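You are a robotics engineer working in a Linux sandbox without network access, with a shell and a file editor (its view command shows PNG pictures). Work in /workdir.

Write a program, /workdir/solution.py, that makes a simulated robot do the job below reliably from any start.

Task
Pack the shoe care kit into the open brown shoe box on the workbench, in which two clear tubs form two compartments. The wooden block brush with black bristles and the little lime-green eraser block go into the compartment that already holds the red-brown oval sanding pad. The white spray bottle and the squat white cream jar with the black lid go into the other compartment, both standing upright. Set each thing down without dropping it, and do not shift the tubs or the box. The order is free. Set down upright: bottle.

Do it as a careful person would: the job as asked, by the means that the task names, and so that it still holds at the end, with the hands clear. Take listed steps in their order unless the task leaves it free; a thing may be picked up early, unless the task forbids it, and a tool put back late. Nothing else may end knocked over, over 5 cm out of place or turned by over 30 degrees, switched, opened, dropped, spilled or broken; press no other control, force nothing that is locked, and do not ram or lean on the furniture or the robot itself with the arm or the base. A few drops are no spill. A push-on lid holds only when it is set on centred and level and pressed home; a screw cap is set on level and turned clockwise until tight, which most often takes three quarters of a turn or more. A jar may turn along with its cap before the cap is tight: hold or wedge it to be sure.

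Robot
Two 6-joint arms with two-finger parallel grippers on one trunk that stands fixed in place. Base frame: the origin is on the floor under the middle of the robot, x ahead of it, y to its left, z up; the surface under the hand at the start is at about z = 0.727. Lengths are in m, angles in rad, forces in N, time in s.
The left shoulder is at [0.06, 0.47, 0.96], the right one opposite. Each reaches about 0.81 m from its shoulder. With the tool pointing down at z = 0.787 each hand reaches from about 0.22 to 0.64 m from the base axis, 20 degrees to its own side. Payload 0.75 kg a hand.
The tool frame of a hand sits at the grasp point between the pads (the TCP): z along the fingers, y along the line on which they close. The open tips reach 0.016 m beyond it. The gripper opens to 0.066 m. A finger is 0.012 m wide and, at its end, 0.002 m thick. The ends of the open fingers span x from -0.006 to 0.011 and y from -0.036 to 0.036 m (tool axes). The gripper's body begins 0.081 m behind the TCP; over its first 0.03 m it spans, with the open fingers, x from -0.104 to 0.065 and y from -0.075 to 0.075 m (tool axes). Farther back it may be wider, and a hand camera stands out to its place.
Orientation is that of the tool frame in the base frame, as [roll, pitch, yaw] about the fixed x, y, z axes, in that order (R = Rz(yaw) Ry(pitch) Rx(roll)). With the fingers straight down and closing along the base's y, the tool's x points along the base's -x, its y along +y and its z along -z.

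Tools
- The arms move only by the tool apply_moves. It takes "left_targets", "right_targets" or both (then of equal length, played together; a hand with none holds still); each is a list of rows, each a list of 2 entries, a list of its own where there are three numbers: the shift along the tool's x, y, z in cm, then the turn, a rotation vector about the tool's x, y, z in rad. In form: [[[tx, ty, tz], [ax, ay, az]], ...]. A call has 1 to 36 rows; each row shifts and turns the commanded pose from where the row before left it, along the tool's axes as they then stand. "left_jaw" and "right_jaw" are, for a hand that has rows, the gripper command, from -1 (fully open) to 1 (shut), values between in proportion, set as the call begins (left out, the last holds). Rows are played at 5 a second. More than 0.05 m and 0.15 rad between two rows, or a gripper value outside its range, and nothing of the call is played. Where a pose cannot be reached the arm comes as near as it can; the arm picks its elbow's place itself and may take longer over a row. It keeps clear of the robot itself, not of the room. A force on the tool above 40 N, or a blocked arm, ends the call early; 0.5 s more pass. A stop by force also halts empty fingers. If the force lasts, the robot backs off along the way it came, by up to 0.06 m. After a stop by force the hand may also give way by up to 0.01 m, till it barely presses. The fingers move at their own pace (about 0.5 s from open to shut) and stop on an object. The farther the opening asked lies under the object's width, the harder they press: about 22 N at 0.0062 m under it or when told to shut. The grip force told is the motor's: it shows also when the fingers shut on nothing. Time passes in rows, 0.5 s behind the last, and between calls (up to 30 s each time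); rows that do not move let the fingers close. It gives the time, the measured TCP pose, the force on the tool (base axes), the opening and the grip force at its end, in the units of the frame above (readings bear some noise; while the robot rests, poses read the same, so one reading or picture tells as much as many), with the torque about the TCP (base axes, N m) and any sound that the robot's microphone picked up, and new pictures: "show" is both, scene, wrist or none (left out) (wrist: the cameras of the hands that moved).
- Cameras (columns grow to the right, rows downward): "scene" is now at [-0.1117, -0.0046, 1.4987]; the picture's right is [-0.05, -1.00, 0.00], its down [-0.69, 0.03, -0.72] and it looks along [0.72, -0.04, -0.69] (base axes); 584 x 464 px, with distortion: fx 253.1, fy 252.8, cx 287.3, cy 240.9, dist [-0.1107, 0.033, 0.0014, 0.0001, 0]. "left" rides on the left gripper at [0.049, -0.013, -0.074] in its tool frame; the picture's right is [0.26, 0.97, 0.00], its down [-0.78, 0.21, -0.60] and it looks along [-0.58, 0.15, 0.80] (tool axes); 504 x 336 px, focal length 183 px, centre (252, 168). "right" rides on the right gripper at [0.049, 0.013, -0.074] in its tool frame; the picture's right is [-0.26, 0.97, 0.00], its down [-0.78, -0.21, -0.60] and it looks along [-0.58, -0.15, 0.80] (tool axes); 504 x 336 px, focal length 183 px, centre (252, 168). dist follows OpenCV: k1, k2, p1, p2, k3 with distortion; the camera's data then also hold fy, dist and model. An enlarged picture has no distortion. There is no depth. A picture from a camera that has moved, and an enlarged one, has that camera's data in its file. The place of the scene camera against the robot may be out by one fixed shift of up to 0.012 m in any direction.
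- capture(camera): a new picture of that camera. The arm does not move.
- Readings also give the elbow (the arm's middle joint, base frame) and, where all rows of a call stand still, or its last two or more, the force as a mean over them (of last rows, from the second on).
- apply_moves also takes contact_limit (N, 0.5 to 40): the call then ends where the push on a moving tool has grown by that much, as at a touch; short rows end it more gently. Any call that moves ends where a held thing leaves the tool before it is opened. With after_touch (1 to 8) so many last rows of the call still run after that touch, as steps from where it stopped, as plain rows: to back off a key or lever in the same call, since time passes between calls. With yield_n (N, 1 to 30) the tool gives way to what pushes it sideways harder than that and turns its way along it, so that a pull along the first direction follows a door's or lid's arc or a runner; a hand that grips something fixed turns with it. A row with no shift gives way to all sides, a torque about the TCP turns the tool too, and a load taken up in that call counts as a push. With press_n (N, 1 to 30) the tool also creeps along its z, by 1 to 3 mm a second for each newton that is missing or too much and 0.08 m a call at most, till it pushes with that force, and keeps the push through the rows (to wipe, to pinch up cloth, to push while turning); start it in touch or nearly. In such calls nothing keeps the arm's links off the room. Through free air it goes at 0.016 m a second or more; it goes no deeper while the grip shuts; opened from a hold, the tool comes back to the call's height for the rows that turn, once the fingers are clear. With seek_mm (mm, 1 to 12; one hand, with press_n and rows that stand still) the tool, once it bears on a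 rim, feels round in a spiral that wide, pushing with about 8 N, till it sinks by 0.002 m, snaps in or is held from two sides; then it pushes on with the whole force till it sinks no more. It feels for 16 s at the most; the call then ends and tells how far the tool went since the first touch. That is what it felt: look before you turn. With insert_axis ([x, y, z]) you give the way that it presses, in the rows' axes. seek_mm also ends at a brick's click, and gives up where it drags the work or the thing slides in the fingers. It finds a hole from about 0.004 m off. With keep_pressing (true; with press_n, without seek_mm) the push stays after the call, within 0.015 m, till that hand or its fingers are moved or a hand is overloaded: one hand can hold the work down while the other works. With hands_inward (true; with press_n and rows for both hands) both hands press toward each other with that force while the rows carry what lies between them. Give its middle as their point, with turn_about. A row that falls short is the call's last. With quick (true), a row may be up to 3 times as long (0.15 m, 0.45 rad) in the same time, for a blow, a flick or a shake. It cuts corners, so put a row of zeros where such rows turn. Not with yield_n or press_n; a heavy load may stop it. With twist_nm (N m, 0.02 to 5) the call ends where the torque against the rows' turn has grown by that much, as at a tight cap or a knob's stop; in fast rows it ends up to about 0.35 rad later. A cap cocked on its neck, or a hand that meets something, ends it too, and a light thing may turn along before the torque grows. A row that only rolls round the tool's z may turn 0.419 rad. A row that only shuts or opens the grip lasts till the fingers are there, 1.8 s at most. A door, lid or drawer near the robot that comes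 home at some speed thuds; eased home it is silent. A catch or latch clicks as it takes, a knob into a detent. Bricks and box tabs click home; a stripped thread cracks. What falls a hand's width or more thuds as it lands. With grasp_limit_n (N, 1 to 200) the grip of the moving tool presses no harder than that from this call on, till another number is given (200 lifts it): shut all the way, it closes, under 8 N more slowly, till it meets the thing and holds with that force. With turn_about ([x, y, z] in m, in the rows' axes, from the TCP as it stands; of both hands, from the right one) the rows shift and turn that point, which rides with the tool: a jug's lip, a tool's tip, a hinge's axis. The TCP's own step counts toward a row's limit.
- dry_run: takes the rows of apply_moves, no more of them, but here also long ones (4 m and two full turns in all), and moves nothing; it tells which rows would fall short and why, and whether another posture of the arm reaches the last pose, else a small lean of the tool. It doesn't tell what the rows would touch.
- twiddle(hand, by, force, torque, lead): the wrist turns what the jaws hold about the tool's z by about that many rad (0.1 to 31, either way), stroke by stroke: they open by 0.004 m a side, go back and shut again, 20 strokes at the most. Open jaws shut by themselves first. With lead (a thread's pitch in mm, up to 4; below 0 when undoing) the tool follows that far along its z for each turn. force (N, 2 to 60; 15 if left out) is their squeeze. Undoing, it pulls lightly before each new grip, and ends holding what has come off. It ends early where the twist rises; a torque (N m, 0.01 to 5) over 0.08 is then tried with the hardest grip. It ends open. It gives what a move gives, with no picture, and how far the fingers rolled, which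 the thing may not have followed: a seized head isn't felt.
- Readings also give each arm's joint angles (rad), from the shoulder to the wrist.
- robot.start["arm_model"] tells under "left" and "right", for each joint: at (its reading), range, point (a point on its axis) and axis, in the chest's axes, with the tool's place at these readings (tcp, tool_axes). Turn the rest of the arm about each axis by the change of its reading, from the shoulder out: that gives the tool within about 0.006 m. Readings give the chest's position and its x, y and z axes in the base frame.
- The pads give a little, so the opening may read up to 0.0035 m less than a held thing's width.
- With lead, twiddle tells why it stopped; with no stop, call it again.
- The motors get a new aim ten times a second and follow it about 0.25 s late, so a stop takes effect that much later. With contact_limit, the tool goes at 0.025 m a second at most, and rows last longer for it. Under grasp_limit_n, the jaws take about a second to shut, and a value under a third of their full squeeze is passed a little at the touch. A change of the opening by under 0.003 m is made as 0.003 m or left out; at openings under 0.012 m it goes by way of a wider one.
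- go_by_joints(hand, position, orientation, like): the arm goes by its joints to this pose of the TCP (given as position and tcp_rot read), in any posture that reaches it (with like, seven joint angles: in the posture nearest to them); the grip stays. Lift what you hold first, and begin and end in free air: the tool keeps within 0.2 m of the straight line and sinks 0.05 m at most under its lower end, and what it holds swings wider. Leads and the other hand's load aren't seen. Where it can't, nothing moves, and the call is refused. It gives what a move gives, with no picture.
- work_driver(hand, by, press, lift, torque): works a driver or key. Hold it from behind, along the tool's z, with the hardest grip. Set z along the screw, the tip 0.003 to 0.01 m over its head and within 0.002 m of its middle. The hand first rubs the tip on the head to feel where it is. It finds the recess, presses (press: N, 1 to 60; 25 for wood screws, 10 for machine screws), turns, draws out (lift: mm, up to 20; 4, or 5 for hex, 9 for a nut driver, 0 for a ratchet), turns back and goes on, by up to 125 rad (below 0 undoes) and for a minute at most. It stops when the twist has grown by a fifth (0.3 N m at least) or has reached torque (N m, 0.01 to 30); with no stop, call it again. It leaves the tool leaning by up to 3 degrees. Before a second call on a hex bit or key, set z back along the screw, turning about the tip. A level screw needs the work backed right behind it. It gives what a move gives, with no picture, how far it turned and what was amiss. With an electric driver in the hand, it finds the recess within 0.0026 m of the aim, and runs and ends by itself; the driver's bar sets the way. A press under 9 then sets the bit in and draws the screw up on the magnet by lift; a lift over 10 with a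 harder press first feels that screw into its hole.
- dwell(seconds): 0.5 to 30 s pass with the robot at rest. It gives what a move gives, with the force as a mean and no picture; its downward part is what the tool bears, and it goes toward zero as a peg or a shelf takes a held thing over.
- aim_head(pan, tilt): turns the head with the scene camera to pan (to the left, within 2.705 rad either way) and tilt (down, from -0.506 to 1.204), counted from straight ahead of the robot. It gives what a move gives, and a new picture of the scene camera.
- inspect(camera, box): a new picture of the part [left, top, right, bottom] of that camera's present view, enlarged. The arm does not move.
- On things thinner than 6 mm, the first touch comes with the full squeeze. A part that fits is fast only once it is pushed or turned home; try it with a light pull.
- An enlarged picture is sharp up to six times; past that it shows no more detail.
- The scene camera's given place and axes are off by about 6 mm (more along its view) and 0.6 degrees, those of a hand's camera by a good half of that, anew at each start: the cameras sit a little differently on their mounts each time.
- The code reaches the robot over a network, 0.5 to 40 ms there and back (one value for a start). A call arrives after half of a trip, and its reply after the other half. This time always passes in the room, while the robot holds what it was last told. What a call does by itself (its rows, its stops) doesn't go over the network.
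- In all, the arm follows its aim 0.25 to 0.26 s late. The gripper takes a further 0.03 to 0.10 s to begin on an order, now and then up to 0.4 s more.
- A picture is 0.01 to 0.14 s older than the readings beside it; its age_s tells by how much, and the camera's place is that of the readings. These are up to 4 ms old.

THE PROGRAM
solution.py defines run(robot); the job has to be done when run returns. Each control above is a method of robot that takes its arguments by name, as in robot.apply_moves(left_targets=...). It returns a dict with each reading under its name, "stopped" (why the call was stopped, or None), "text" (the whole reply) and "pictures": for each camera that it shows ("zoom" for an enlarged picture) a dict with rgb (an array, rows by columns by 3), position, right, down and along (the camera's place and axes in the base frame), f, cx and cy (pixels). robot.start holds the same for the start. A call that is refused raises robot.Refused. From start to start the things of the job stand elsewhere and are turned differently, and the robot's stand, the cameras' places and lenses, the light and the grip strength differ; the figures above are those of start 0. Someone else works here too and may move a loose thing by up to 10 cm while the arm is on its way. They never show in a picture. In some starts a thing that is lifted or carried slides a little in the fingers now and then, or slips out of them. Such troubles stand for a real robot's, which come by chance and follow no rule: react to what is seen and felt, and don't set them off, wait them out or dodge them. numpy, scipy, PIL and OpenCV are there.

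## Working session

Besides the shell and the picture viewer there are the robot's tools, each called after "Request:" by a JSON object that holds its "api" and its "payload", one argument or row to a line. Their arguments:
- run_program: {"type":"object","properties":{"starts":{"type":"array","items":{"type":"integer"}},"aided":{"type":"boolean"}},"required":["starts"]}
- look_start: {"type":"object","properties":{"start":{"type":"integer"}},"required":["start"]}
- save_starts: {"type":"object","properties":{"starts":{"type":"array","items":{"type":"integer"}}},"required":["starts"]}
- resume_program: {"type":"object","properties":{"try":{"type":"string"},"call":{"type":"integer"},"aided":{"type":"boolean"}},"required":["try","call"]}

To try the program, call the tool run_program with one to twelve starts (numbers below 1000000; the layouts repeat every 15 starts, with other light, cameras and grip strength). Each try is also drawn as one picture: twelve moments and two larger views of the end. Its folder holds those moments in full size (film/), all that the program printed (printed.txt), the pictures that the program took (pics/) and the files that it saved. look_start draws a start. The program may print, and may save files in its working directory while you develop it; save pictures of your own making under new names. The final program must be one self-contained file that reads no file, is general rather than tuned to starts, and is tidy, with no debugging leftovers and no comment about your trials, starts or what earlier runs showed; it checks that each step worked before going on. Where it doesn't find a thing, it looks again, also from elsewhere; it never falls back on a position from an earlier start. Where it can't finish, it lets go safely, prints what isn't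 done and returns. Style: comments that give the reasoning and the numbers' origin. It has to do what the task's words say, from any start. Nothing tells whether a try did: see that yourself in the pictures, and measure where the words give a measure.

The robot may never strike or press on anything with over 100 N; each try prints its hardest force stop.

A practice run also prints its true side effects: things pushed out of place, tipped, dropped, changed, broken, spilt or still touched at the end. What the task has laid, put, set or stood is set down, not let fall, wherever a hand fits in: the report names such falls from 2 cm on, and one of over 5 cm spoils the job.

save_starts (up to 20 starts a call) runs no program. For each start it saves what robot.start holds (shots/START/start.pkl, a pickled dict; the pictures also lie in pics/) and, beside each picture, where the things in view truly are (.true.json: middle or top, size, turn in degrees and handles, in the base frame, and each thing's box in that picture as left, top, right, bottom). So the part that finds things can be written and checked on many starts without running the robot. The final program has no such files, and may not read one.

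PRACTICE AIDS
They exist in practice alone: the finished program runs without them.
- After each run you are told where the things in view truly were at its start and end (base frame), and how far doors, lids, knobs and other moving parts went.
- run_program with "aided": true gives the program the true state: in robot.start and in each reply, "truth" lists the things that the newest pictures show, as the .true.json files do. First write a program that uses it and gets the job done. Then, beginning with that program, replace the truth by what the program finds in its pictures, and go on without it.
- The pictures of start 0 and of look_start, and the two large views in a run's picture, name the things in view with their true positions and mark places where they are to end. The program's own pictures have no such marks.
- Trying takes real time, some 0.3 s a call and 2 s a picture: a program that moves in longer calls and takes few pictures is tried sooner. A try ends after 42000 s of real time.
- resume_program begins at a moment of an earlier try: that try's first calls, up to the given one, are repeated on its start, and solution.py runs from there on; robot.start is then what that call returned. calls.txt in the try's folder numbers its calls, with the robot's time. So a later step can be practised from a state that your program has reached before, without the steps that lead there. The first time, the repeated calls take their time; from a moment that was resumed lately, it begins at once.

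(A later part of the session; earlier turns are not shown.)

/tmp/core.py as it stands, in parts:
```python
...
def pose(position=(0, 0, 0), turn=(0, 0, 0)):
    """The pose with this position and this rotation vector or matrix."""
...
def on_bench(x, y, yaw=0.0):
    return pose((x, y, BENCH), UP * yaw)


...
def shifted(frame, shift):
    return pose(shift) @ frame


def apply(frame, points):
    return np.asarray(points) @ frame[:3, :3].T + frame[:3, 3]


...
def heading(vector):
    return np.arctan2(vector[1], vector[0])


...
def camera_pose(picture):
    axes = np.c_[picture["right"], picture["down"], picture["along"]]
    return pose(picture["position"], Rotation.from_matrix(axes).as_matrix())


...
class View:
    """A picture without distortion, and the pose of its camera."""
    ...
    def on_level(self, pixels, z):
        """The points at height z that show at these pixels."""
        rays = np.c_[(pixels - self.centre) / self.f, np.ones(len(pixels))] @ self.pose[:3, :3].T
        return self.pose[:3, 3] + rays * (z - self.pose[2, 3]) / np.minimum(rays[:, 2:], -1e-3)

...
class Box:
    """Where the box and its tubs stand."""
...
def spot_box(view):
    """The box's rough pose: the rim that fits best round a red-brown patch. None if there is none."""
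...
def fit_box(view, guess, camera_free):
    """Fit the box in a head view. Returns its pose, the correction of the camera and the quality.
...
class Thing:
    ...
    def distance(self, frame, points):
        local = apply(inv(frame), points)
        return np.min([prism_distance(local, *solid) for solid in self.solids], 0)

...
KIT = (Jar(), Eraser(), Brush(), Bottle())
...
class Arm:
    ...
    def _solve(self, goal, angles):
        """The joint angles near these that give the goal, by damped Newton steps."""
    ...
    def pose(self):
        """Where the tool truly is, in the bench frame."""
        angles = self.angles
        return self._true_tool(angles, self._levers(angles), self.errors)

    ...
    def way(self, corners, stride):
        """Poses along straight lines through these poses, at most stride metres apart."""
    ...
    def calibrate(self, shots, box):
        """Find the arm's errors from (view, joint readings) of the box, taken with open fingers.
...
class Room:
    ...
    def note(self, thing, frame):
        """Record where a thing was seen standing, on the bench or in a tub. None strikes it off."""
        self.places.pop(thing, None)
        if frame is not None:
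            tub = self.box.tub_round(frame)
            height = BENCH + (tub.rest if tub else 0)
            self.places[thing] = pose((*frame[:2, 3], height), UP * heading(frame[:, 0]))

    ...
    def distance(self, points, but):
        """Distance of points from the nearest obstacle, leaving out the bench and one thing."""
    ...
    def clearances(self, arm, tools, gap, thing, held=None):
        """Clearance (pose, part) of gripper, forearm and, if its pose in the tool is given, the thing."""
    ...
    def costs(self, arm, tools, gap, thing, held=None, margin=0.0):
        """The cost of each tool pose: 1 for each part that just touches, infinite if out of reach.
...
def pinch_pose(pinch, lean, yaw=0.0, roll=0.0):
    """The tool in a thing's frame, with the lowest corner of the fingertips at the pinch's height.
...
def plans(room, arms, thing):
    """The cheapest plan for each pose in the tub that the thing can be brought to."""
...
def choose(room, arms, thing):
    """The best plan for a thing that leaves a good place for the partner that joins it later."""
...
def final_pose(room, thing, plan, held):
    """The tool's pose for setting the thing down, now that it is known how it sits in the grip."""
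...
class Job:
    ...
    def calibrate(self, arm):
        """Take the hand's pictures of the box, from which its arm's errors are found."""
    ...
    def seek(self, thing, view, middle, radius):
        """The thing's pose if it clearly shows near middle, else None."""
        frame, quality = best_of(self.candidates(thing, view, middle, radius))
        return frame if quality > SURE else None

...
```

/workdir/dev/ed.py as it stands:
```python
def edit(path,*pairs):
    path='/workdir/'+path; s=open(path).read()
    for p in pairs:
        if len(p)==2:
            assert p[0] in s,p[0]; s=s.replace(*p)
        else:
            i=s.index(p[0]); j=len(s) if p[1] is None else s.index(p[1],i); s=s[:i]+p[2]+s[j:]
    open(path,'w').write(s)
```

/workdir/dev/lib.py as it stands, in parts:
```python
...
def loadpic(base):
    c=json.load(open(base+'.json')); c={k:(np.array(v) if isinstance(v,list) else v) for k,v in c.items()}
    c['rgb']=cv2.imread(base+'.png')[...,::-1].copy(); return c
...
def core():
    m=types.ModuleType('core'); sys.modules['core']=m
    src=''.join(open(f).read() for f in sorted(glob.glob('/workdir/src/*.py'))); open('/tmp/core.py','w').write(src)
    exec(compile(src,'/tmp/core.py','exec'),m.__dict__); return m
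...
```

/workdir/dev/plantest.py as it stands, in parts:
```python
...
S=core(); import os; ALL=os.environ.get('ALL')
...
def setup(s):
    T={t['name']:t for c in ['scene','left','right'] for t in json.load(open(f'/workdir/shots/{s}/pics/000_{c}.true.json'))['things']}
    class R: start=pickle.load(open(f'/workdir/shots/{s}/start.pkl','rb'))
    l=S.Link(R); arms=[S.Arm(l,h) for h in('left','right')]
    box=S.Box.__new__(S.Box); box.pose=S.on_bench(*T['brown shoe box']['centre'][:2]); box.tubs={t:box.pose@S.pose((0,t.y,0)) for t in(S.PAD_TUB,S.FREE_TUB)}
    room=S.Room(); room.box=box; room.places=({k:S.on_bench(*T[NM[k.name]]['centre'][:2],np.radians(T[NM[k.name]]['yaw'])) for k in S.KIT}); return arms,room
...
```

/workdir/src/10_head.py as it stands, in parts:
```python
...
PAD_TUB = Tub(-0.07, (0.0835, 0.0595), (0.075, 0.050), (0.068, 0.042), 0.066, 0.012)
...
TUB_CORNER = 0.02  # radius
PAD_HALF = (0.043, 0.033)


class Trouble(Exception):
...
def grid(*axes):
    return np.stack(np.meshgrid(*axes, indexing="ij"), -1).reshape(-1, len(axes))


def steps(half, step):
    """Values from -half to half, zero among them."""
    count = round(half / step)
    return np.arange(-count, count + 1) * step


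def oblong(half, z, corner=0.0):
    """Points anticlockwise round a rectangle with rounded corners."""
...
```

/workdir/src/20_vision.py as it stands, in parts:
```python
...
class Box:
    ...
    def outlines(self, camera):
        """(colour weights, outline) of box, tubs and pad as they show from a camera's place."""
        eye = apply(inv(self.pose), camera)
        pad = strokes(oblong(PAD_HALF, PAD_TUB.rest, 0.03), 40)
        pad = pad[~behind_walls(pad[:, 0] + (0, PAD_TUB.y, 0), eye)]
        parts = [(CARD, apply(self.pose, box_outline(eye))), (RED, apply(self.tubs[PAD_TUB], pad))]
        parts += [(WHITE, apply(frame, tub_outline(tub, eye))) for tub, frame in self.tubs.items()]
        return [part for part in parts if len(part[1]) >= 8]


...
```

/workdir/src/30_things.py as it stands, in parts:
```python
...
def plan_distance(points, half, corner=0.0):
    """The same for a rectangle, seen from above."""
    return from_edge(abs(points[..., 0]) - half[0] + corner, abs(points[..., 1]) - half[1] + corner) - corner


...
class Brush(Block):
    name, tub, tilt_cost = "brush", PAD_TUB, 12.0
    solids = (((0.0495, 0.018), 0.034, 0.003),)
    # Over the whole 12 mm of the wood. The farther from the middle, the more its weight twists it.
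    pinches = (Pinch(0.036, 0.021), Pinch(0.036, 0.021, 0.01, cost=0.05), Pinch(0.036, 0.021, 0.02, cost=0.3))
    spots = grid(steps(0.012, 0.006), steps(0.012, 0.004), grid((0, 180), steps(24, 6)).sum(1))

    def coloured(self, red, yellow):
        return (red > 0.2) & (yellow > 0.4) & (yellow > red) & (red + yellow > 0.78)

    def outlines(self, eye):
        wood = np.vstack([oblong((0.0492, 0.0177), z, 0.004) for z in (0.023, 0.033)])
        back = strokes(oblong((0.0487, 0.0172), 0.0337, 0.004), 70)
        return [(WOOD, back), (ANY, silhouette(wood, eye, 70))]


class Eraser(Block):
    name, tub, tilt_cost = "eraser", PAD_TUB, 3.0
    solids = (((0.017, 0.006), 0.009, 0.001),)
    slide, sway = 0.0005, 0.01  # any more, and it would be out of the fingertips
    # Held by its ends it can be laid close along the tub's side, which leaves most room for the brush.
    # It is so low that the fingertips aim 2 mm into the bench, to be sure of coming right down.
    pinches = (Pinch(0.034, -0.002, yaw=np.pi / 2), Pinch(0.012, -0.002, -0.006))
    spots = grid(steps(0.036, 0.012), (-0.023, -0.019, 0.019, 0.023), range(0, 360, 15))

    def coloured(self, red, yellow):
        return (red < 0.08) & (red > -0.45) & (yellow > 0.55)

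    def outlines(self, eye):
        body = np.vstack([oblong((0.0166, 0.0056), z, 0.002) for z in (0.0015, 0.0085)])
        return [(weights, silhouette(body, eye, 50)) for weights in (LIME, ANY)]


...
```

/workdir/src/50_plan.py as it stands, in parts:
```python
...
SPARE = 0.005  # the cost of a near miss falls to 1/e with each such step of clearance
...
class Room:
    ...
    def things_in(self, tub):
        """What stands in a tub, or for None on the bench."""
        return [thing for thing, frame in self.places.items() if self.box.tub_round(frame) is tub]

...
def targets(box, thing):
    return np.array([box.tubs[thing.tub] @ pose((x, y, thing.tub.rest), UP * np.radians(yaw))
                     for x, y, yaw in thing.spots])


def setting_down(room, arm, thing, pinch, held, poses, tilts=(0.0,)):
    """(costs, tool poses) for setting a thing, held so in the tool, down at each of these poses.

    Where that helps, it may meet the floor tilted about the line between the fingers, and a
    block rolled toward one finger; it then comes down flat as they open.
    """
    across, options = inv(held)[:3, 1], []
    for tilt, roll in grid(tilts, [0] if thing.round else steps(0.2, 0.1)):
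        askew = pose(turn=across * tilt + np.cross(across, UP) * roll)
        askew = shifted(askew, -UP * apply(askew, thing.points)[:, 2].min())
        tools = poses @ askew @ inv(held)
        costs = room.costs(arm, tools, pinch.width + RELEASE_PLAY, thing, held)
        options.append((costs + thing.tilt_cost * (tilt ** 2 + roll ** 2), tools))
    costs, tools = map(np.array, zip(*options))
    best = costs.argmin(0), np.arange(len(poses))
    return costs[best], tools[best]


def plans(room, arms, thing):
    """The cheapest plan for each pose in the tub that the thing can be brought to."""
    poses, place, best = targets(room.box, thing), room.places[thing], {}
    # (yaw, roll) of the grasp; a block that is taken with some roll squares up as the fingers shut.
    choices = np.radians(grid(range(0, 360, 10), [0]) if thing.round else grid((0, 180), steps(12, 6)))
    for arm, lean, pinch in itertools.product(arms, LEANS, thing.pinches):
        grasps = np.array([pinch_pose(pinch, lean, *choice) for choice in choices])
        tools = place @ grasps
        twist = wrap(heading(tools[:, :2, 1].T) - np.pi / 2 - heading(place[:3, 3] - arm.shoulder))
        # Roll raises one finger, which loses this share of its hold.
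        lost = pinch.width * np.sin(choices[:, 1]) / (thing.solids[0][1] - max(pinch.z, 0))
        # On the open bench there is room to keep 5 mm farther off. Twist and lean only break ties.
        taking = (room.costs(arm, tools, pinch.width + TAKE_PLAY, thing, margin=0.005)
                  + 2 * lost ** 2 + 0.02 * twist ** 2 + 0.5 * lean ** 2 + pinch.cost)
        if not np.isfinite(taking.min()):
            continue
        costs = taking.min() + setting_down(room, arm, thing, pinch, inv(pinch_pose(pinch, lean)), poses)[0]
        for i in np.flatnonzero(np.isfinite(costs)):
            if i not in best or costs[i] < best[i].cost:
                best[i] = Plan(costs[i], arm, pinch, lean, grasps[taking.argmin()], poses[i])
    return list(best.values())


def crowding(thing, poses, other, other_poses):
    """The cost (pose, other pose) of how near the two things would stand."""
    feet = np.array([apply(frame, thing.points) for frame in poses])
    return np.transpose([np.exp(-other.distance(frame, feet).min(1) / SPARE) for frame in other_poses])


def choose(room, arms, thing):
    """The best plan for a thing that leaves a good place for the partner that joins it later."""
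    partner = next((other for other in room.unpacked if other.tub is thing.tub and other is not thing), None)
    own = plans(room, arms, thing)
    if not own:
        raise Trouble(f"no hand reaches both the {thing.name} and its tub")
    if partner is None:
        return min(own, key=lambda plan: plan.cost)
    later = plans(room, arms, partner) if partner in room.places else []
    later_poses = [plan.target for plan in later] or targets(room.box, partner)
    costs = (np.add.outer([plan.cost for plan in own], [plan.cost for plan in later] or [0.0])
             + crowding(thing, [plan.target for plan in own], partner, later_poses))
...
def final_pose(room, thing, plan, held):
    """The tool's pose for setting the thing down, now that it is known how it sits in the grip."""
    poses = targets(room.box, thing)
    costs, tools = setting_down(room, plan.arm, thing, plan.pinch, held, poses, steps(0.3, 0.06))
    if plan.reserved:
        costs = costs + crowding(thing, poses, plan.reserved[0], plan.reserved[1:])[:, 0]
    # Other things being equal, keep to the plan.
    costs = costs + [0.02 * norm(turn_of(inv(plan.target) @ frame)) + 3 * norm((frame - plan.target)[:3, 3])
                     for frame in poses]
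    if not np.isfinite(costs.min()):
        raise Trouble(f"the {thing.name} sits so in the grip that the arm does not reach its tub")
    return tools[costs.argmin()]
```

```bash
cd /workdir && cat > /tmp/t2.py <<'E'
import sys; sys.path.insert(0,'/workdir/dev')
from plantest import *
from numpy.linalg import inv,norm
d='/workdir/runs/028_start250239/pics/'
st=pickle.load(open('/workdir/shots/9/start.pkl','rb'))
class R: start=st
J=S.Job(R); room=J.room; arms=J.arms; jar,er,br,bo=S.KIT
corr=np.eye(4)
def hv(n): p=loadpic(d+n+'_zoom'); return S.View(p,corr@S.camera_pose(p))
g=S.spot_box(hv('005')); v=hv('006'); fr,corr,q=S.fit_box(v,g,True); v.pose=corr@v.pose; room.box=S.Box(fr,v); print(fr[:3,3],q,[t[:2,3] for t in room.box.tubs.values()])
def look(a,n):
    p=loadpic(d+n+'_'+a.name); tool=S.camera_pose(p)@inv(a._mount); r=J.link.readings
    ang=a._at.copy()
    for w in a.way([a._tool,tool],.03): ang=a._solve(w,ang)
    ang=a._solve(tool,ang)
    r[a.name+'_position']=tool[:3,3]; r[a.name+'_tcp_rot']=Rot.from_matrix(tool[:3,:3]).as_euler('xyz'); r[a.name+'_joint angles']=np.insert(ang,2,0)
    J.link.call=lambda *x,**k:{'pictures':{a.name:p}}
    return a.look()
for a,ns in zip(arms,('010 012 014 017 019 021','028 031 033 036 038 040')):
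    shots=[(look(a,n),a.angles) for n in ns.split()]; print(a.name,a.calibrate(shots,room.box),a.shoulder); a.calibrated=True
room.note(jar,S.on_bench(.529,.176))
m=S.apply(room.box.tubs[S.PAD_TUB],S.UP*.012)
room.note(er,J.seek(er,look(arms[0],'158'),m,.05)); l=inv(room.box.tubs[S.PAD_TUB])@room.places[er]; print('eraser',l[:2,3],np.degrees(S.heading(l[:,0])))
for th,n in ((br,'188'),(bo,'185')):
    v=hv(n); m=v.on_level(np.array([v.rgb.shape[1::-1]])/2,S.BENCH+th.height/2)[0]; m[2]=S.BENCH; room.note(th,J.seek(th,v,m,.03)); print(th.name,room.places[th][:2,3],np.degrees(S.heading(room.places[th][:,0])))
pickle.dump(dict(box=room.box.pose,tubs=list(room.box.tubs.values()),places=[room.places[k] for k in S.KIT],errors=[a.errors for a in arms]),open('/tmp/state.pkl','wb'))
P=sorted(S.plans(room,arms,br),key=lambda p:p.cost)
for a in arms:
  for p in [p for p in P if p.arm is a][:4]:
    held=inv(S.pinch_pose(p.pinch,p.lean)); tl=S.final_pose(room,br,p,held); loc=inv(room.box.tubs[br.tub])@tl@held; t=inv(room.box.tubs[br.tub])@p.target
    print(p.arm.name,'c%.2f lean %.0f ahead %.0f'%(p.cost,np.degrees(p.lean),p.pinch.ahead*1e3),(t[:2,3]*1e3).round(),'%.0f ->'%np.degrees(S.heading(t[:,0])),(loc[:2,3]*1e3).round(),'%.0f'%np.degrees(S.heading(loc[:,0])),(room.clearances(p.arm,tl[None],p.pinch.width+.007,br,held)[0]*1e3).round(),'%.2f'%room.costs(p.arm,tl[None],p.pinch.width+.007,br,held)[0],(room.clearances(p.arm,(room.places[br]@p.grasp)[None],p.pinch.width+.02,br)[0]*1e3).round())
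E
python /tmp/t2.py
```

```text
[0.498  0.0943 0.727 ] 0.9197987829773004 [array([0.4984, 0.024 ]), array([0.4985, 0.1635])]
left 0.7204653529223576 [0.0535 0.4667 0.9624]
right 0.8005156553167241 [ 0.0491 -0.4773  0.9618]
eraser [ 0.0145 -0.0182] 164.7548343684723
brush [ 0.3293 -0.1893] 138.90474559335678
spray bottle [0.2623 0.2893] 3.25516256593406e-05
left c3.28 lean 40 ahead 10 [12. -8.] -12 -> [12. -8.] -18 [86.  6. 13.  9. 71. 35.  2.] 1.18 [ 74.  77.  46.  63. 118.  62.]
left c3.47 lean 40 ahead 10 [ 12. -12.] -12 -> [12. -8.] -18 [86.  6. 13.  9. 71. 35.  2.] 1.18 [ 74.  77.  46.  63. 118.  62.]
left c3.54 lean 40 ahead 10 [12. -8.] -6 -> [12. -4.] 17 [96. 11. 17. 19. 80. 44.  2.] 0.82 [ 74.  77.  46.  63. 118.  62.]
left c3.65 lean 40 ahead 10 [12. -4.] 12 -> [12. -4.] 17 [96. 11. 17. 19. 80. 44.  2.] 0.82 [ 74.  77.  46.  63. 118.  62.]
right c3.56 lean 40 ahead 10 [12. 12.] -6 -> [ 6. -0.] 25 [97.  3.  2. 12. 62. 39.  0.] 2.30 [ 66.  74.  41.  78. 111.  54.]
right c3.74 lean 40 ahead 20 [ 6. 12.] -6 -> [ 6. -4.] 24 [77.  6.  5.  6. 72. 25. -3.] 2.76 [ 70.  81.  48.  86. 118.  60.]
right c4.15 lean 40 ahead 20 [ 6. 12.] 6 -> [ 6. -4.] 24 [77.  6.  5.  6. 72. 25. -3.] 2.76 [ 70.  81.  48.  86. 118.  60.]
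right c4.23 lean 35 ahead 20 [-0.  8.] 24 -> [12. -4.] 18 [72.  6.  5.  3. 71. 19.  0.] 2.22 [ 86.  85.  53.  89. 126.  73.]
```

```bash
cd /workdir && ls runs/028_start395111/pics | grep png | tr '\n' ' '; cat runs/028_start395111/printed.txt
```

```text
000_left.png 000_right.png 000_scene.png 004_scene.png 005_zoom.png 006_zoom.png 010_left.png 012_left.png 014_left.png 017_left.png 019_left.png 021_left.png 024_zoom.png 028_right.png 031_right.png 033_right.png 035_right.png 038_right.png 040_right.png 043_zoom.png 044_zoom.png 046_zoom.png 047_zoom.png 048_zoom.png 049_zoom.png 050_zoom.png 054_left.png 060_left.png 063_left.png 072_zoom.png 074_left.png 077_left.png 078_zoom.png 084_left.png 102_left.png 105_zoom.png 106_zoom.png 107_zoom.png 108_zoom.png 111_right.png 117_right.png 120_right.png 131_zoom.png 133_right.png 136_right.png 137_zoom.png 142_right.png 158_right.png 161_zoom.png 162_zoom.png 163_zoom.png 165_right.png 171_right.png 174_right.png 181_zoom.png 184_right.png 186_right.png 187_zoom.png 193_right.png 208_right.png 210_zoom.png 211_zoom.png 214_left.png 219_left.png 222_left.png 231_left.png 233_left.png 234_zoom.png 239_left.png 256_left.png 
```

```bash
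cd /workdir && python - <<'E'
import json,numpy as np,cv2
d='runs/028_start395111/pics/'
ims=[]
for n in '142_right 158_right 161_zoom 193_right 208_right 210_zoom'.split():
    im=cv2.imread(d+n+'.png')
    if n[:3] in('158','208'): im=im[0:168,126:378]
    if 'zoom' in n: h,w=im.shape[:2]; im=im[h//4:h*3//4,w*2//5:w]
    im=cv2.resize(im,(504,336),interpolation=cv2.INTER_CUBIC); cv2.putText(im,n,(5,20),0,.7,(0,255,255),2); ims.append(im)
cv2.imwrite('/tmp/m.png',np.vstack([np.hstack(ims[i:i+3]) for i in range(0,6,3)]))
E
```

```text
(no output)
```

View /tmp/m.png

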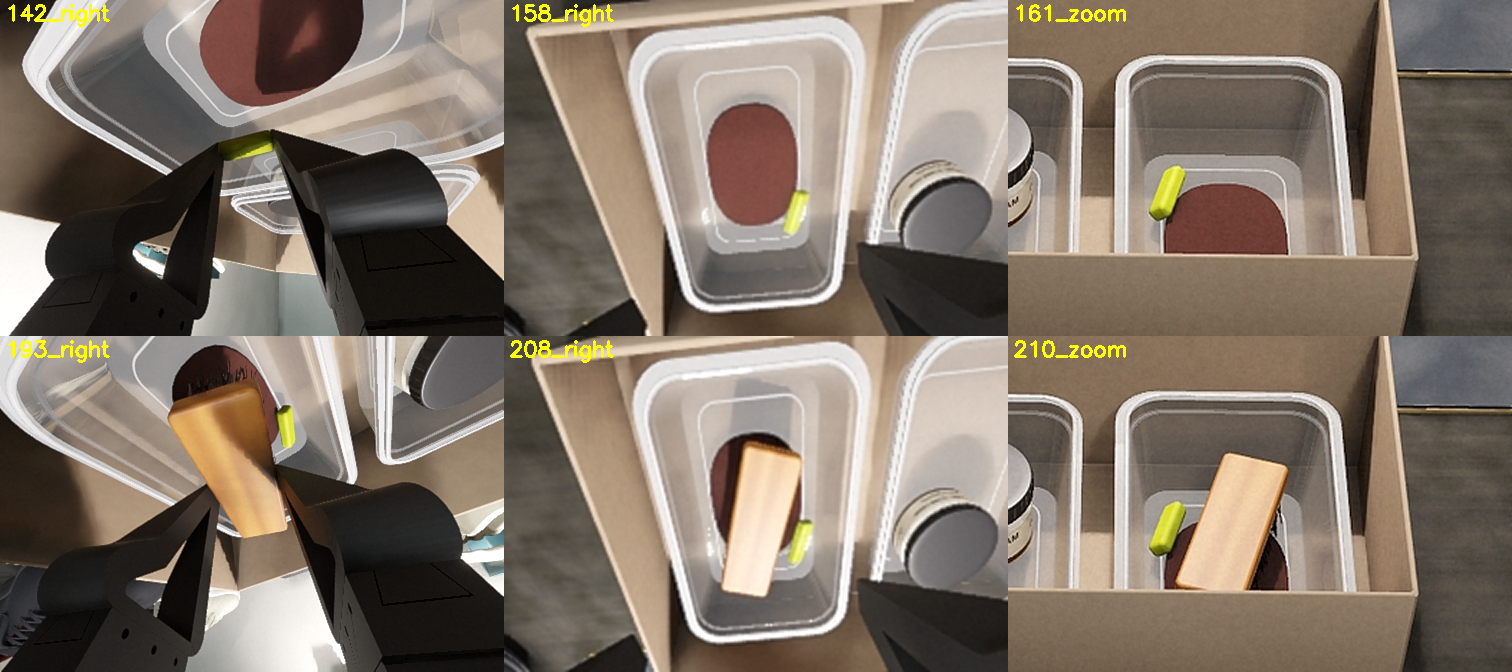

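```bash
cd /workdir && cat > /tmp/t3.py <<'E'
import sys; sys.path.insert(0,'/workdir/dev')
from plantest import *
from numpy.linalg import inv,norm
arms,room=setup(9); jar,er,br,bo=S.KIT; o=pickle.load(open('/tmp/state.pkl','rb'))
room.box.pose=o['box']; room.box.tubs=dict(zip((S.PAD_TUB,S.FREE_TUB),o['tubs'])); room.places=dict(zip(S.KIT,o['places']))
for a,e in zip(arms,o['errors']): a.errors=e
t0=time.time(); P=sorted(S.plans(room,arms,br),key=lambda p:p.cost); print(time.time()-t0)
for a in arms:
  for p in [p for p in P if p.arm is a][:2]:
    held=inv(S.pinch_pose(p.pinch,p.lean)); tl=S.final_pose(room,br,p,held); loc=inv(room.box.tubs[br.tub])@tl@held
    print(p.arm.name,'c%.2f lean %.0f ahead %.0f'%(p.cost,np.degrees(p.lean),p.pinch.ahead*1e3),(loc[:2,3]*1e3).round(),'yaw %.0f tilt %.0f'%(np.degrees(S.heading(loc[:,0])),np.degrees(np.arccos(min(1,loc[2,2])))),(room.clearances(p.arm,tl[None],p.pinch.width+.007,br,held)[0]*1e3).round(),'eraser points vs brush solid %.0f'%(1e3*br.distance(tl@held,S.apply(room.places[er],er.points)).min()))
E
python /tmp/t3.py
```

```text
1.2603342533111572
left c3.28 lean 40 ahead 10 [12. -8.] yaw -18 tilt 7 [86.  6. 13.  9. 71. 35.  2.] eraser points vs brush solid -16
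left c3.47 lean 40 ahead 10 [12. -8.] yaw -18 tilt 7 [86.  6. 13.  9. 71. 35.  2.] eraser points vs brush solid -16
right c3.56 lean 40 ahead 10 [ 6. -0.] yaw 25 tilt 12 [97.  3.  2. 12. 62. 39.  0.] eraser points vs brush solid -12
right c3.74 lean 40 ahead 20 [ 6. -4.] yaw 24 tilt 7 [77.  6.  5.  6. 72. 25. -3.] eraser points vs brush solid -17
```

```bash
cd /workdir && PYTHONPATH=dev python -B - <<'E'
from ed import edit
edit('src/10_head.py',("PAD_HALF = (0.043, 0.033)\n","PAD_HALF = (0.043, 0.033)\nPAD_CORNER = 0.03\n"))
edit('src/20_vision.py',("oblong(PAD_HALF, PAD_TUB.rest, 0.03)","oblong(PAD_HALF, PAD_TUB.rest, PAD_CORNER)"))
edit('src/30_things.py',("""    spots = grid(steps(0.036, 0.012), (-0.023, -0.019, 0.019, 0.023), range(0, 360, 15))
""","""    spots = grid(steps(0.03, 0.01), (-0.023, -0.019, 0.019, 0.023), range(0, 360, 15))
    spots = spots[plan_distance(spots, PAD_HALF, PAD_CORNER) < -0.005]  # any nearer the pad's edge, it tips off
"""))
edit('src/50_plan.py',
("""def setting_down(room, arm, thing, pinch, held, poses, tilts=(0.0,)):
""",'''def crowding(thing, poses, other, other_poses):
    """The cost (pose, other pose) of how near the two things would stand."""
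    feet = np.array([apply(frame, thing.points) for frame in poses])
    return np.transpose([np.exp(-other.distance(frame, feet).min(1) / SPARE) for frame in other_poses])


def covering(room, thing, poses):
    """The cost of each pose for lying on what is in the tub already.

    It counts as three touches at most: the brush on the eraser is better than the hand against the box.
    """
    return sum(np.clip(crowding(other, [room.places[other]], thing, poses)[0] - 1, 0, 3)
               for other in room.things_in(thing.tub) if other is not thing)


def setting_down(room, arm, thing, pinch, held, poses, tilts=(0.0,)):
'''),
('''    return list(best.values())


def crowding(thing, poses, other, other_poses):
    """The cost (pose, other pose) of how near the two things would stand."""
    feet = np.array([apply(frame, thing.points) for frame in poses])
    return np.transpose([np.exp(-other.distance(frame, feet).min(1) / SPARE) for frame in other_poses])
''','''    return list(best.values())
'''),
("""    poses, place, best = targets(room.box, thing), room.places[thing], {}
""","""    poses, place, best = targets(room.box, thing), room.places[thing], {}
    covers = covering(room, thing, poses)
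"""),
("""        costs = taking.min() + setting_down(room, arm, thing, pinch, inv(pinch_pose(pinch, lean)), poses)[0]
""","""        setting, _ = setting_down(room, arm, thing, pinch, inv(pinch_pose(pinch, lean)), poses)
        costs = taking.min() + setting + covers
"""),
("""    if plan.reserved:
""","""    costs = costs + covering(room, thing, poses)
    if plan.reserved:
"""))
E
python /tmp/t3.py; python dev/plantest.py 0 1 2 3 4 5 6 7 8 9 10 11 12 13 14; awk 'length>110{print FILENAME": "FNR}' src/*.py
```

```text
1.2812342643737793
left c4.00 lean 40 ahead 10 [12. 12.] yaw -11 tilt 12 [96.  4. 17. 11. 75. 44.  4.] eraser points vs brush solid 5
left c4.07 lean 40 ahead 10 [12. 12.] yaw -11 tilt 12 [96.  4. 17. 11. 75. 44.  4.] eraser points vs brush solid 5
right c3.56 lean 40 ahead 10 [12. 12.] yaw -6 tilt 11 [68.  5.  0.  1. 56. 11.  4.] eraser points vs brush solid 3
right c3.74 lean 40 ahead 20 [ 6. 12.] yaw 0 tilt 12 [75.  5. -2.  8. 55. 25.  3.] eraser points vs brush solid 3
 0 eraser r c0.33 az 139 lean 15 roll -0 w34 x 0 22 -> [ 0 23] -0 tilt 3 [15 17 18 14]
 0 brush  r c0.59 az  32 lean 10 roll  0 w36 x 0 49 -> [  6 -12] 0 tilt 6 [ 6 23 21 11]
 1 eraser r c0.20 az  57 lean 10 roll -0 w34 x 0 36 -> [ 0 23] 0 tilt 0 [13 17 19 14]
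 1 brush  r c0.59 az  21 lean 10 roll -0 w36 x 0 86 -> [  6 -12] 0 tilt 6 [ 6 23 21 11]
 2 eraser r c0.51 az 194 lean 15 roll  0 w34 x 0 15 -> [ 0 23] -0 tilt 3 [15 17 18 14]
 2 brush  r c0.54 az  66 lean  5 roll  0 w36 x 0 58 -> [-12  -8] 180 tilt 6 [ 9 25 37  7]
 3 eraser r c0.55 az  74 lean 20 roll -0 w34 x 0 30 -> [20 23] 0 tilt 12 [15 16 10 15]
 3 brush  r c1.29 az  53 lean 20 roll -0 w36 x 0 91 -> [ 6 -8] 6 tilt 3 [ 3 14 11  5]
 4 eraser r c0.20 az  47 lean 10 roll -0 w34 x 0 33 -> [ 0 23] 0 tilt 0 [13 17 19 14]
 4 brush  r c0.60 az  -8 lean 10 roll -0 w36 x 0 50 -> [  6 -12] 0 tilt 6 [ 6 23 21 11]
 5 eraser r c0.20 az  83 lean 10 roll -0 w34 x 0 33 -> [ 0 23] 0 tilt 0 [13 17 19 14]
 5 brush  r c0.78 az  73 lean  5 roll  6 w36 x 0 18 -> [-12  -8] 180 tilt 6 [ 9 25 37  7]
 6 eraser l c0.56 az   2 lean 20 roll -6 w12 x-6 27 -> [ 30 -19] -15 tilt 12 [ 9 15 25 15]
 6 brush  r c0.78 az  86 lean  5 roll -0 w36 x 0 50 -> [-12   8] 12 tilt 7 [ 8 14 27  6]
 7 eraser r c0.21 az  61 lean 10 roll  0 w34 x 0 26 -> [ 0 23] 0 tilt 0 [13 17 19 14]
 7 brush  r c0.64 az 129 lean 10 roll  0 w36 x 0 52 -> [  6 -12] 0 tilt 6 [ 6 23 21 11]
 8 eraser r c0.24 az  84 lean 10 roll  0 w34 x 0 21 -> [ 0 23] 0 tilt 0 [13 17 19 14]
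 8 brush  r c0.67 az 134 lean 10 roll  0 w36 x 0 32 -> [  6 -12] 0 tilt 6 [ 6 23 21 11]
 9 eraser l c0.91 az -89 lean 15 roll -6 w34 x 0 15 -> [  0 -23] 180 tilt 6 [15  8 13 14]
 9 brush  r c2.94 az 139 lean 40 roll  0 w36 x10 74 -> [12 12] -6 tilt 12 [8 0 4 7]
10 eraser r c0.55 az  44 lean 20 roll  0 w34 x 0 31 -> [20 23] 0 tilt 12 [15 16 10 15]
10 brush  r c1.27 az  51 lean 20 roll  0 w36 x10 92 -> [12 -8] 0 tilt 3 [ 4  9 14  7]
11 eraser r c0.82 az 121 lean 20 roll  0 w34 x 0 18 -> [30 19] -15 tilt 11 [12 15  5 14]
11 brush  r c1.20 az  42 lean 15 roll  0 w36 x 0 48 -> [-12   0] -18 tilt 7 [ 7 12 11  5]
12 eraser r c0.26 az 142 lean 10 roll  0 w34 x 0 28 -> [ 0 23] 0 tilt 0 [13 17 19 14]
12 brush  r c0.65 az 141 lean 10 roll  0 w36 x 0 39 -> [  6 -12] 0 tilt 6 [ 6 23 21 11]
13 eraser r c0.30 az -16 lean 15 roll -0 w34 x 0 25 -> [ 0 23] -0 tilt 3 [15 17 18 14]
13 brush  r c0.63 az 116 lean 10 roll -0 w36 x 0 78 -> [  6 -12] 0 tilt 6 [ 6 23 21 11]
14 eraser r c0.20 az  46 lean 10 roll -0 w34 x 0 34 -> [ 0 23] 0 tilt 0 [13 17 19 14]
14 brush  r c0.87 az  17 lean 15 roll  6 w36 x 0 19 -> [12 -8] -0 tilt 6 [ 9 21 18  7]
12.442812442779541
src/30_things.py: 206
```

```bash
cd /workdir && cat > /tmp/t4.py <<'E'
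import sys; sys.path.insert(0,'/workdir/dev')
from plantest import *
from numpy.linalg import inv,norm
jar,er,br,bo=S.KIT
def sp(xy): return np.array([(a*x,b*y,w) for x,y in xy for a in ((1,-1) if x else (1,)) for b in (1,-1) for w in range(0,360,15)])*(1e-3,1e-3,1)
base=[(x,y) for x in (0,12,24) for y in (19,23)]
B0=br.spots; B1=S.grid(S.steps(0.012,0.004),S.steps(0.012,0.004),S.grid((0,180),S.steps(30,6)).sum(1))
for name,xy,B in (('old',base+[(36,19),(36,23)],B0),('36,19',base+[(36,19)],B0),('33,19',base+[(33,19)],B0),('33,19 B1',base+[(33,19)],B1),('36,17 B1',base+[(36,17)],B1),('36,19 B1',base+[(36,19)],B1)):
  type(er).spots=sp(xy); type(br).spots=B
  for s in (9,11,6):
    arms,room=setup(s); out='%-9s %2d'%(name,s)
    for k in S.KIT[:3]:
        p=S.choose(room,arms,k)
        held=inv(S.pinch_pose(p.pinch,p.lean)); tl=S.final_pose(room,k,p,held); loc=inv(room.box.tubs[k.tub])@tl@held
        c=lambda x:np.minimum(99,(x[0]*1e3).round()).astype(int)
        if not k.round: out+=' | %s c%.2f lean%3.0f %s %.0f %s'%(p.arm.name[0],p.cost,np.degrees(p.lean),(loc[:2,3]*1e3).round().astype(int),np.degrees(S.heading(loc[:,0])),c(room.clearances(p.arm,tl[None],p.pinch.width+.007,k,held))[[1,2,3,6]])
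        room.places[k]=p.target
    print(out)
E
python /tmp/t4.py
```

```text
old        9 | l c1.50 lean 20 [ 36 -23] -165 [ 6 13  5 10] | r c2.04 lean 35 [6 0] 24 [4 4 6 7]
old       11 | r c0.78 lean 20 [12 23] 0 [15  9 10 15] | r c1.27 lean 20 [12 -8] 12 [ 6 17  7  6]
old        6 | l c0.55 lean 20 [ 36 -19] -15 [10 14 21 14] | r c0.71 lean  5 [-6  4] 18 [ 7 16 18  5]
36,19      9 | l c0.91 lean 15 [  0 -23] 180 [15  8 13 14] | r c2.94 lean 40 [12 12] -6 [8 0 4 7]
36,19     11 | r c0.78 lean 20 [12 23] 0 [15  9 10 15] | r c1.27 lean 20 [12 -8] 12 [ 6 17  7  6]
36,19      6 | l c0.55 lean 20 [ 36 -19] -15 [10 14 21 14] | r c0.71 lean  5 [-6  4] 18 [ 7 16 18  5]
33,19      9 | l c0.91 lean 15 [  0 -23] 180 [15  8 13 14] | r c2.94 lean 40 [12 12] -6 [8 0 4 7]
33,19     11 | r c0.89 lean 20 [33 19] -15 [ 9 15  5 14] | r c1.15 lean 15 [0 0] -24 [10 16  9  4]
33,19      6 | l c0.55 lean 20 [ 33 -19] -15 [10 14 19 15] | r c0.80 lean  5 [-12   4] 18 [ 7 16 14  4]
33,19 B1   9 | l c0.91 lean 15 [  0 -23] 180 [15  8 13 14] | r c2.86 lean 35 [12 12] -0 [5 6 5 9]
33,19 B1  11 | r c0.89 lean 20 [33 19] -15 [ 9 15  5 14] | r c0.90 lean 15 [-8  0] -24 [ 8 13  7  7]
33,19 B1   6 | l c0.55 lean 20 [ 33 -19] -15 [10 14 19 15] | r c0.79 lean  5 [-8  8] 12 [ 8 14 29  6]
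36,17 B1   9 | l c0.91 lean 15 [  0 -23] 180 [15  8 13 14] | r c2.86 lean 35 [12 12] -0 [5 6 5 9]
36,17 B1  11 | r c1.04 lean 20 [36 17] -15 [ 6 13  5 16] | r c0.90 lean 15 [-8  0] -24 [ 8 13  7  7]
36,17 B1   6 | l c0.51 lean 20 [ 36 -17] -15 [11 16 29 15] | r c0.84 lean  5 [-12   4] -156 [10 23 52  4]
36,19 B1   9 | l c0.54 lean 20 [ 36 -19] -15 [10 14 21 14] | r c2.60 lean 30 [4 4] 24 [6 1 7 3]
36,19 B1  11 | r c1.07 lean 20 [24 23] -15 [ 8 11  5 10] | r c0.90 lean 15 [-8  0] -24 [ 8 13  7  7]
36,19 B1   6 | l c0.55 lean 20 [ 36 -19] -15 [10 14 21 14] | r c0.76 lean  5 [-12   8] 12 [ 8 14 27  6]
```

```bash
cd /workdir && cat > /tmp/t4.py <<'E'
import sys; sys.path.insert(0,'/workdir/dev')
from plantest import *
from numpy.linalg import inv,norm
jar,er,br,bo=S.KIT
def sp(xy): return np.array([(a*x,b*y,w) for x,y in xy for a in ((1,-1) if x else (1,)) for b in (1,-1) for w in range(0,360,15)])*(1e-3,1e-3,1)
base=[(x,y) for x in (0,12,24) for y in (19,23)]; new=[(x,y) for x in (0,11,22) for y in (19,23)]+[(33,19)]
B0=br.spots; B1=S.grid(S.steps(0.012,0.004),S.steps(0.012,0.004),S.grid((0,180),S.steps(24,6)).sum(1)); B2=S.grid(S.steps(0.012,0.004),S.steps(0.016,0.004),S.grid((0,180),S.steps(24,6)).sum(1))
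s=int(sys.argv[1])
for name,xy,B in (('old B0',base+[(36,19),(36,23)],B0),('new B0',new,B0),('new B1',new,B1),('new B2',new,B2)):
  type(er).spots=sp(xy); type(br).spots=B; rng=np.random.default_rng(1); out=[]
  for n in range(12):
    arms,room=setup(s); room.note(jar,room.box.tubs[jar.tub]@S.pose((.027,.006,0)))
    for a in arms: a.errors[S.BENCH_SHIFT]=rng.normal(0,.005,3)
    for k in (er,br):
        p=S.choose(room,arms,k)
        held=S.shifted(inv(S.pinch_pose(p.pinch,p.lean)),rng.normal(0,.0015,3)*(1,0,1)); tl=S.final_pose(room,k,p,held); loc=inv(room.box.tubs[k.tub])@tl@held
        cl=room.clearances(p.arm,tl[None],p.pinch.width+.007,k,held)[0]; co=room.costs(p.arm,tl[None],p.pinch.width+.007,k,held)[0]
        room.note(k,S.shifted(tl@held,rng.normal(0,.002,3)))
    out.append((co,cl.min()*1e3,loc[1,3]*1e3,1e3*br.distance(tl@held,S.apply(room.places[er],er.points)).min()))
  out=np.array(out); print(s,name,'cost %.2f'%out[:,0].mean(),'minclear',out[:,1].round().astype(int),'y',out[:,2].round().astype(int),'er',out[:,3].round().astype(int),flush=True)
E
(python /tmp/t4.py 9 > /tmp/a.txt & python /tmp/t4.py 11 > /tmp/b.txt; wait; python /tmp/t4.py 3 > /tmp/c.txt & python /tmp/t4.py 0 > /tmp/d.txt; wait); cat /tmp/[abcd].txt
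```

```text
Still running in the background as job /tmp/bash_jobs.1000/9bc23ac34d88 (pid 6456).
```

```bash
cat /tmp/[abcd].txt
```

```text
9 old B0 cost 1.64 minclear [ 3  3  0 -1  4  3  3  2  1  3  4  5] y [ 0 12 12 12  0  0  0  4  0 12 12 12] er [ 7 10 11  8  9  4  8  1  6 11 11 13]
9 new B0 cost 1.82 minclear [ 0  2  0 -1 -1  4  4 -1  2  3  4  5] y [12 12 12 12 12 12 12  8 12 12 12 12] er [11 11 11  9  8 13  6  0  4 11 10 13]
9 new B1 cost 1.70 minclear [ 4  3 -1 -1  3  4  4 -1  2  4  4  5] y [12 12 12 12 12 12 12  8 -4 12  4 12] er [11  8 12  8  7 13 14  0  4  6  2 13]
9 new B2 cost 1.88 minclear [ 0  1  2 -1  0  3  0  3  0  3  1  1] y [16 16  4 16  4 16 16 16 16 16 12  8] er [ 8  7  3  7  3  9 10  8  8  8  4  3]
11 old B0 cost 0.93 minclear [5 4 4 4 4 4 3 3 6 4 5 4] y [ 0 -8 -8 -8  0 -4  0  0  0 -8 -8 -8] er [6 7 7 6 2 2 2 5 5 7 6 5]
11 new B0 cost 0.90 minclear [5 4 4 4 2 6 3 5 6 5 5 4] y [ 0 -8 -8 -8  0  0  0  0  0  0 -8 -8] er [5 7 7 6 1 5 2 4 5 3 6 5]
11 new B1 cost 0.91 minclear [4 4 6 4 5 7 6 2 5 5 6 4] y [ -8  -8   0   0   0   0   0  -8   0   0 -12  -8] er [ 7  7  6  6  4  6  6  5  4  3 10  5]
11 new B2 cost 0.91 minclear [4 4 6 4 5 7 6 2 5 5 6 4] y [ -8  -8   0   0   0   0   0  -8   0   0 -12  -8] er [ 7  7  6  6  4  6  6  5  4  3 10  5]
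3 old B0 cost 0.86 minclear [4 4 4 4 5 6 5 4 6 5 4 4] y [ -8  -8  -8  12 -12  -8 -12 -12  -8   0  -8  -8] er [7 4 3 4 8 6 9 9 7 5 6 3]
3 new B0 cost 0.79 minclear [4 6 4 6 5 4 5 4 4 5 4 5] y [ -8  -8  -8  -8 -12  -8 -12 -12  -8   0  -8 -12] er [7 6 3 6 8 3 9 9 4 4 6 9]
3 new B1 cost 0.78 minclear [4 6 6 6 5 4 5 5 5 5 6 4] y [ -8  -8  -8  -8 -12  -8 -12 -12  -8  -8 -12  -8] er [ 7  6  6  7  8  3  9 11  5  6 10  5]
3 new B2 cost 0.78 minclear [4 6 6 6 5 4 5 5 5 5 6 4] y [ -8  -8  -8  -8 -12  -8 -12 -12  -8  -8 -12  -8] er [ 7  6  6  7  8  3  9 11  5  6 10  5]
0 old B0 cost 0.48 minclear [5 8 7 7 6 6 5 6 6 7 6 6] y [-12  -8  -8  -8 -12 -12 -12  -8  -8  -8 -12 -12] er [11  7  7  7  8 10  9  6  6  7 10  9]
0 new B0 cost 0.48 minclear [5 8 7 7 6 6 5 6 6 7 6 6] y [-12  -8  -8  -8 -12 -12 -12  -8  -8  -8 -12 -12] er [11  7  7  7  8 10  9  6  6  7 10  9]
0 new B1 cost 0.48 minclear [7 8 7 7 6 6 5 5 6 7 6 6] y [ -8  -8  -8  -8 -12 -12 -12 -12  -8  -8 -12 -12] er [ 7  7  7  7  8 10  9 10  6  7 10  9]
0 new B2 cost 0.48 minclear [7 8 7 7 6 6 5 5 6 7 6 6] y [ -8  -8  -8  -8 -12 -12 -12 -12  -8  -8 -12 -12] er [ 7  7  7  7  8 10  9 10  6  7 10  9]
```

```bash
cd /workdir && PYTHONPATH=dev python -B - <<'E'
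from ed import edit
edit('src/30_things.py',("""    spots = grid(steps(0.03, 0.01), (-0.023, -0.019, 0.019, 0.023), range(0, 360, 15))
    spots = spots[plan_distance(spots, PAD_HALF, PAD_CORNER) < -0.005]  # any nearer the pad's edge, it tips off
""","""    spots = grid(steps(0.033, 0.011), (-0.023, -0.019, 0.019, 0.023), range(0, 360, 15))
    spots = spots[plan_distance(spots, PAD_HALF, PAD_CORNER) < -0.004]  # nearer the pad's edge it tips off
"""),("spots = grid(steps(0.012, 0.006), steps(0.012, 0.004),","spots = grid(steps(0.012, 0.004), steps(0.012, 0.004),"))
E
awk 'length>110{print FILENAME": "FNR}' src/*.py; python - <<'E'
import sys; sys.path.insert(0,'dev')
from lib import *
S=core(); print(np.unique((S.Eraser.spots[:,:2]*1e3).round(),axis=0).astype(int).tolist())
E
python dev/plantest.py 9 11 6; bash dev/build.sh
```

```text
[[-33, -19], [-33, 19], [-22, -23], [-22, -19], [-22, 19], [-22, 23], [-11, -23], [-11, -19], [-11, 19], [-11, 23], [0, -23], [0, -19], [0, 19], [0, 23], [11, -23], [11, -19], [11, 19], [11, 23], [22, -23], [22, -19], [22, 19], [22, 23], [33, -19], [33, 19]]
 9 eraser l c0.91 az -89 lean 15 roll -6 w34 x 0 15 -> [  0 -23] 180 tilt 6 [15  8 13 14]
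 9 brush  r c2.86 az 139 lean 35 roll -0 w36 x20 63 -> [12 12] -0 tilt 9 [5 6 5 9]
11 eraser r c0.89 az 121 lean 20 roll  0 w34 x 0 18 -> [33 19] -15 tilt 11 [ 9 15  5 14]
11 brush  r c0.90 az  42 lean 15 roll  0 w36 x 0 48 -> [-8  0] -24 tilt 6 [ 8 13  7  7]
 6 eraser l c0.55 az   2 lean 20 roll -6 w12 x-6 27 -> [ 33 -19] -15 tilt 11 [10 14 19 15]
 6 brush  r c0.79 az  86 lean  5 roll -0 w36 x 0 50 -> [-8  8] 12 tilt 7 [ 8 14 29  6]
21.028791427612305
```

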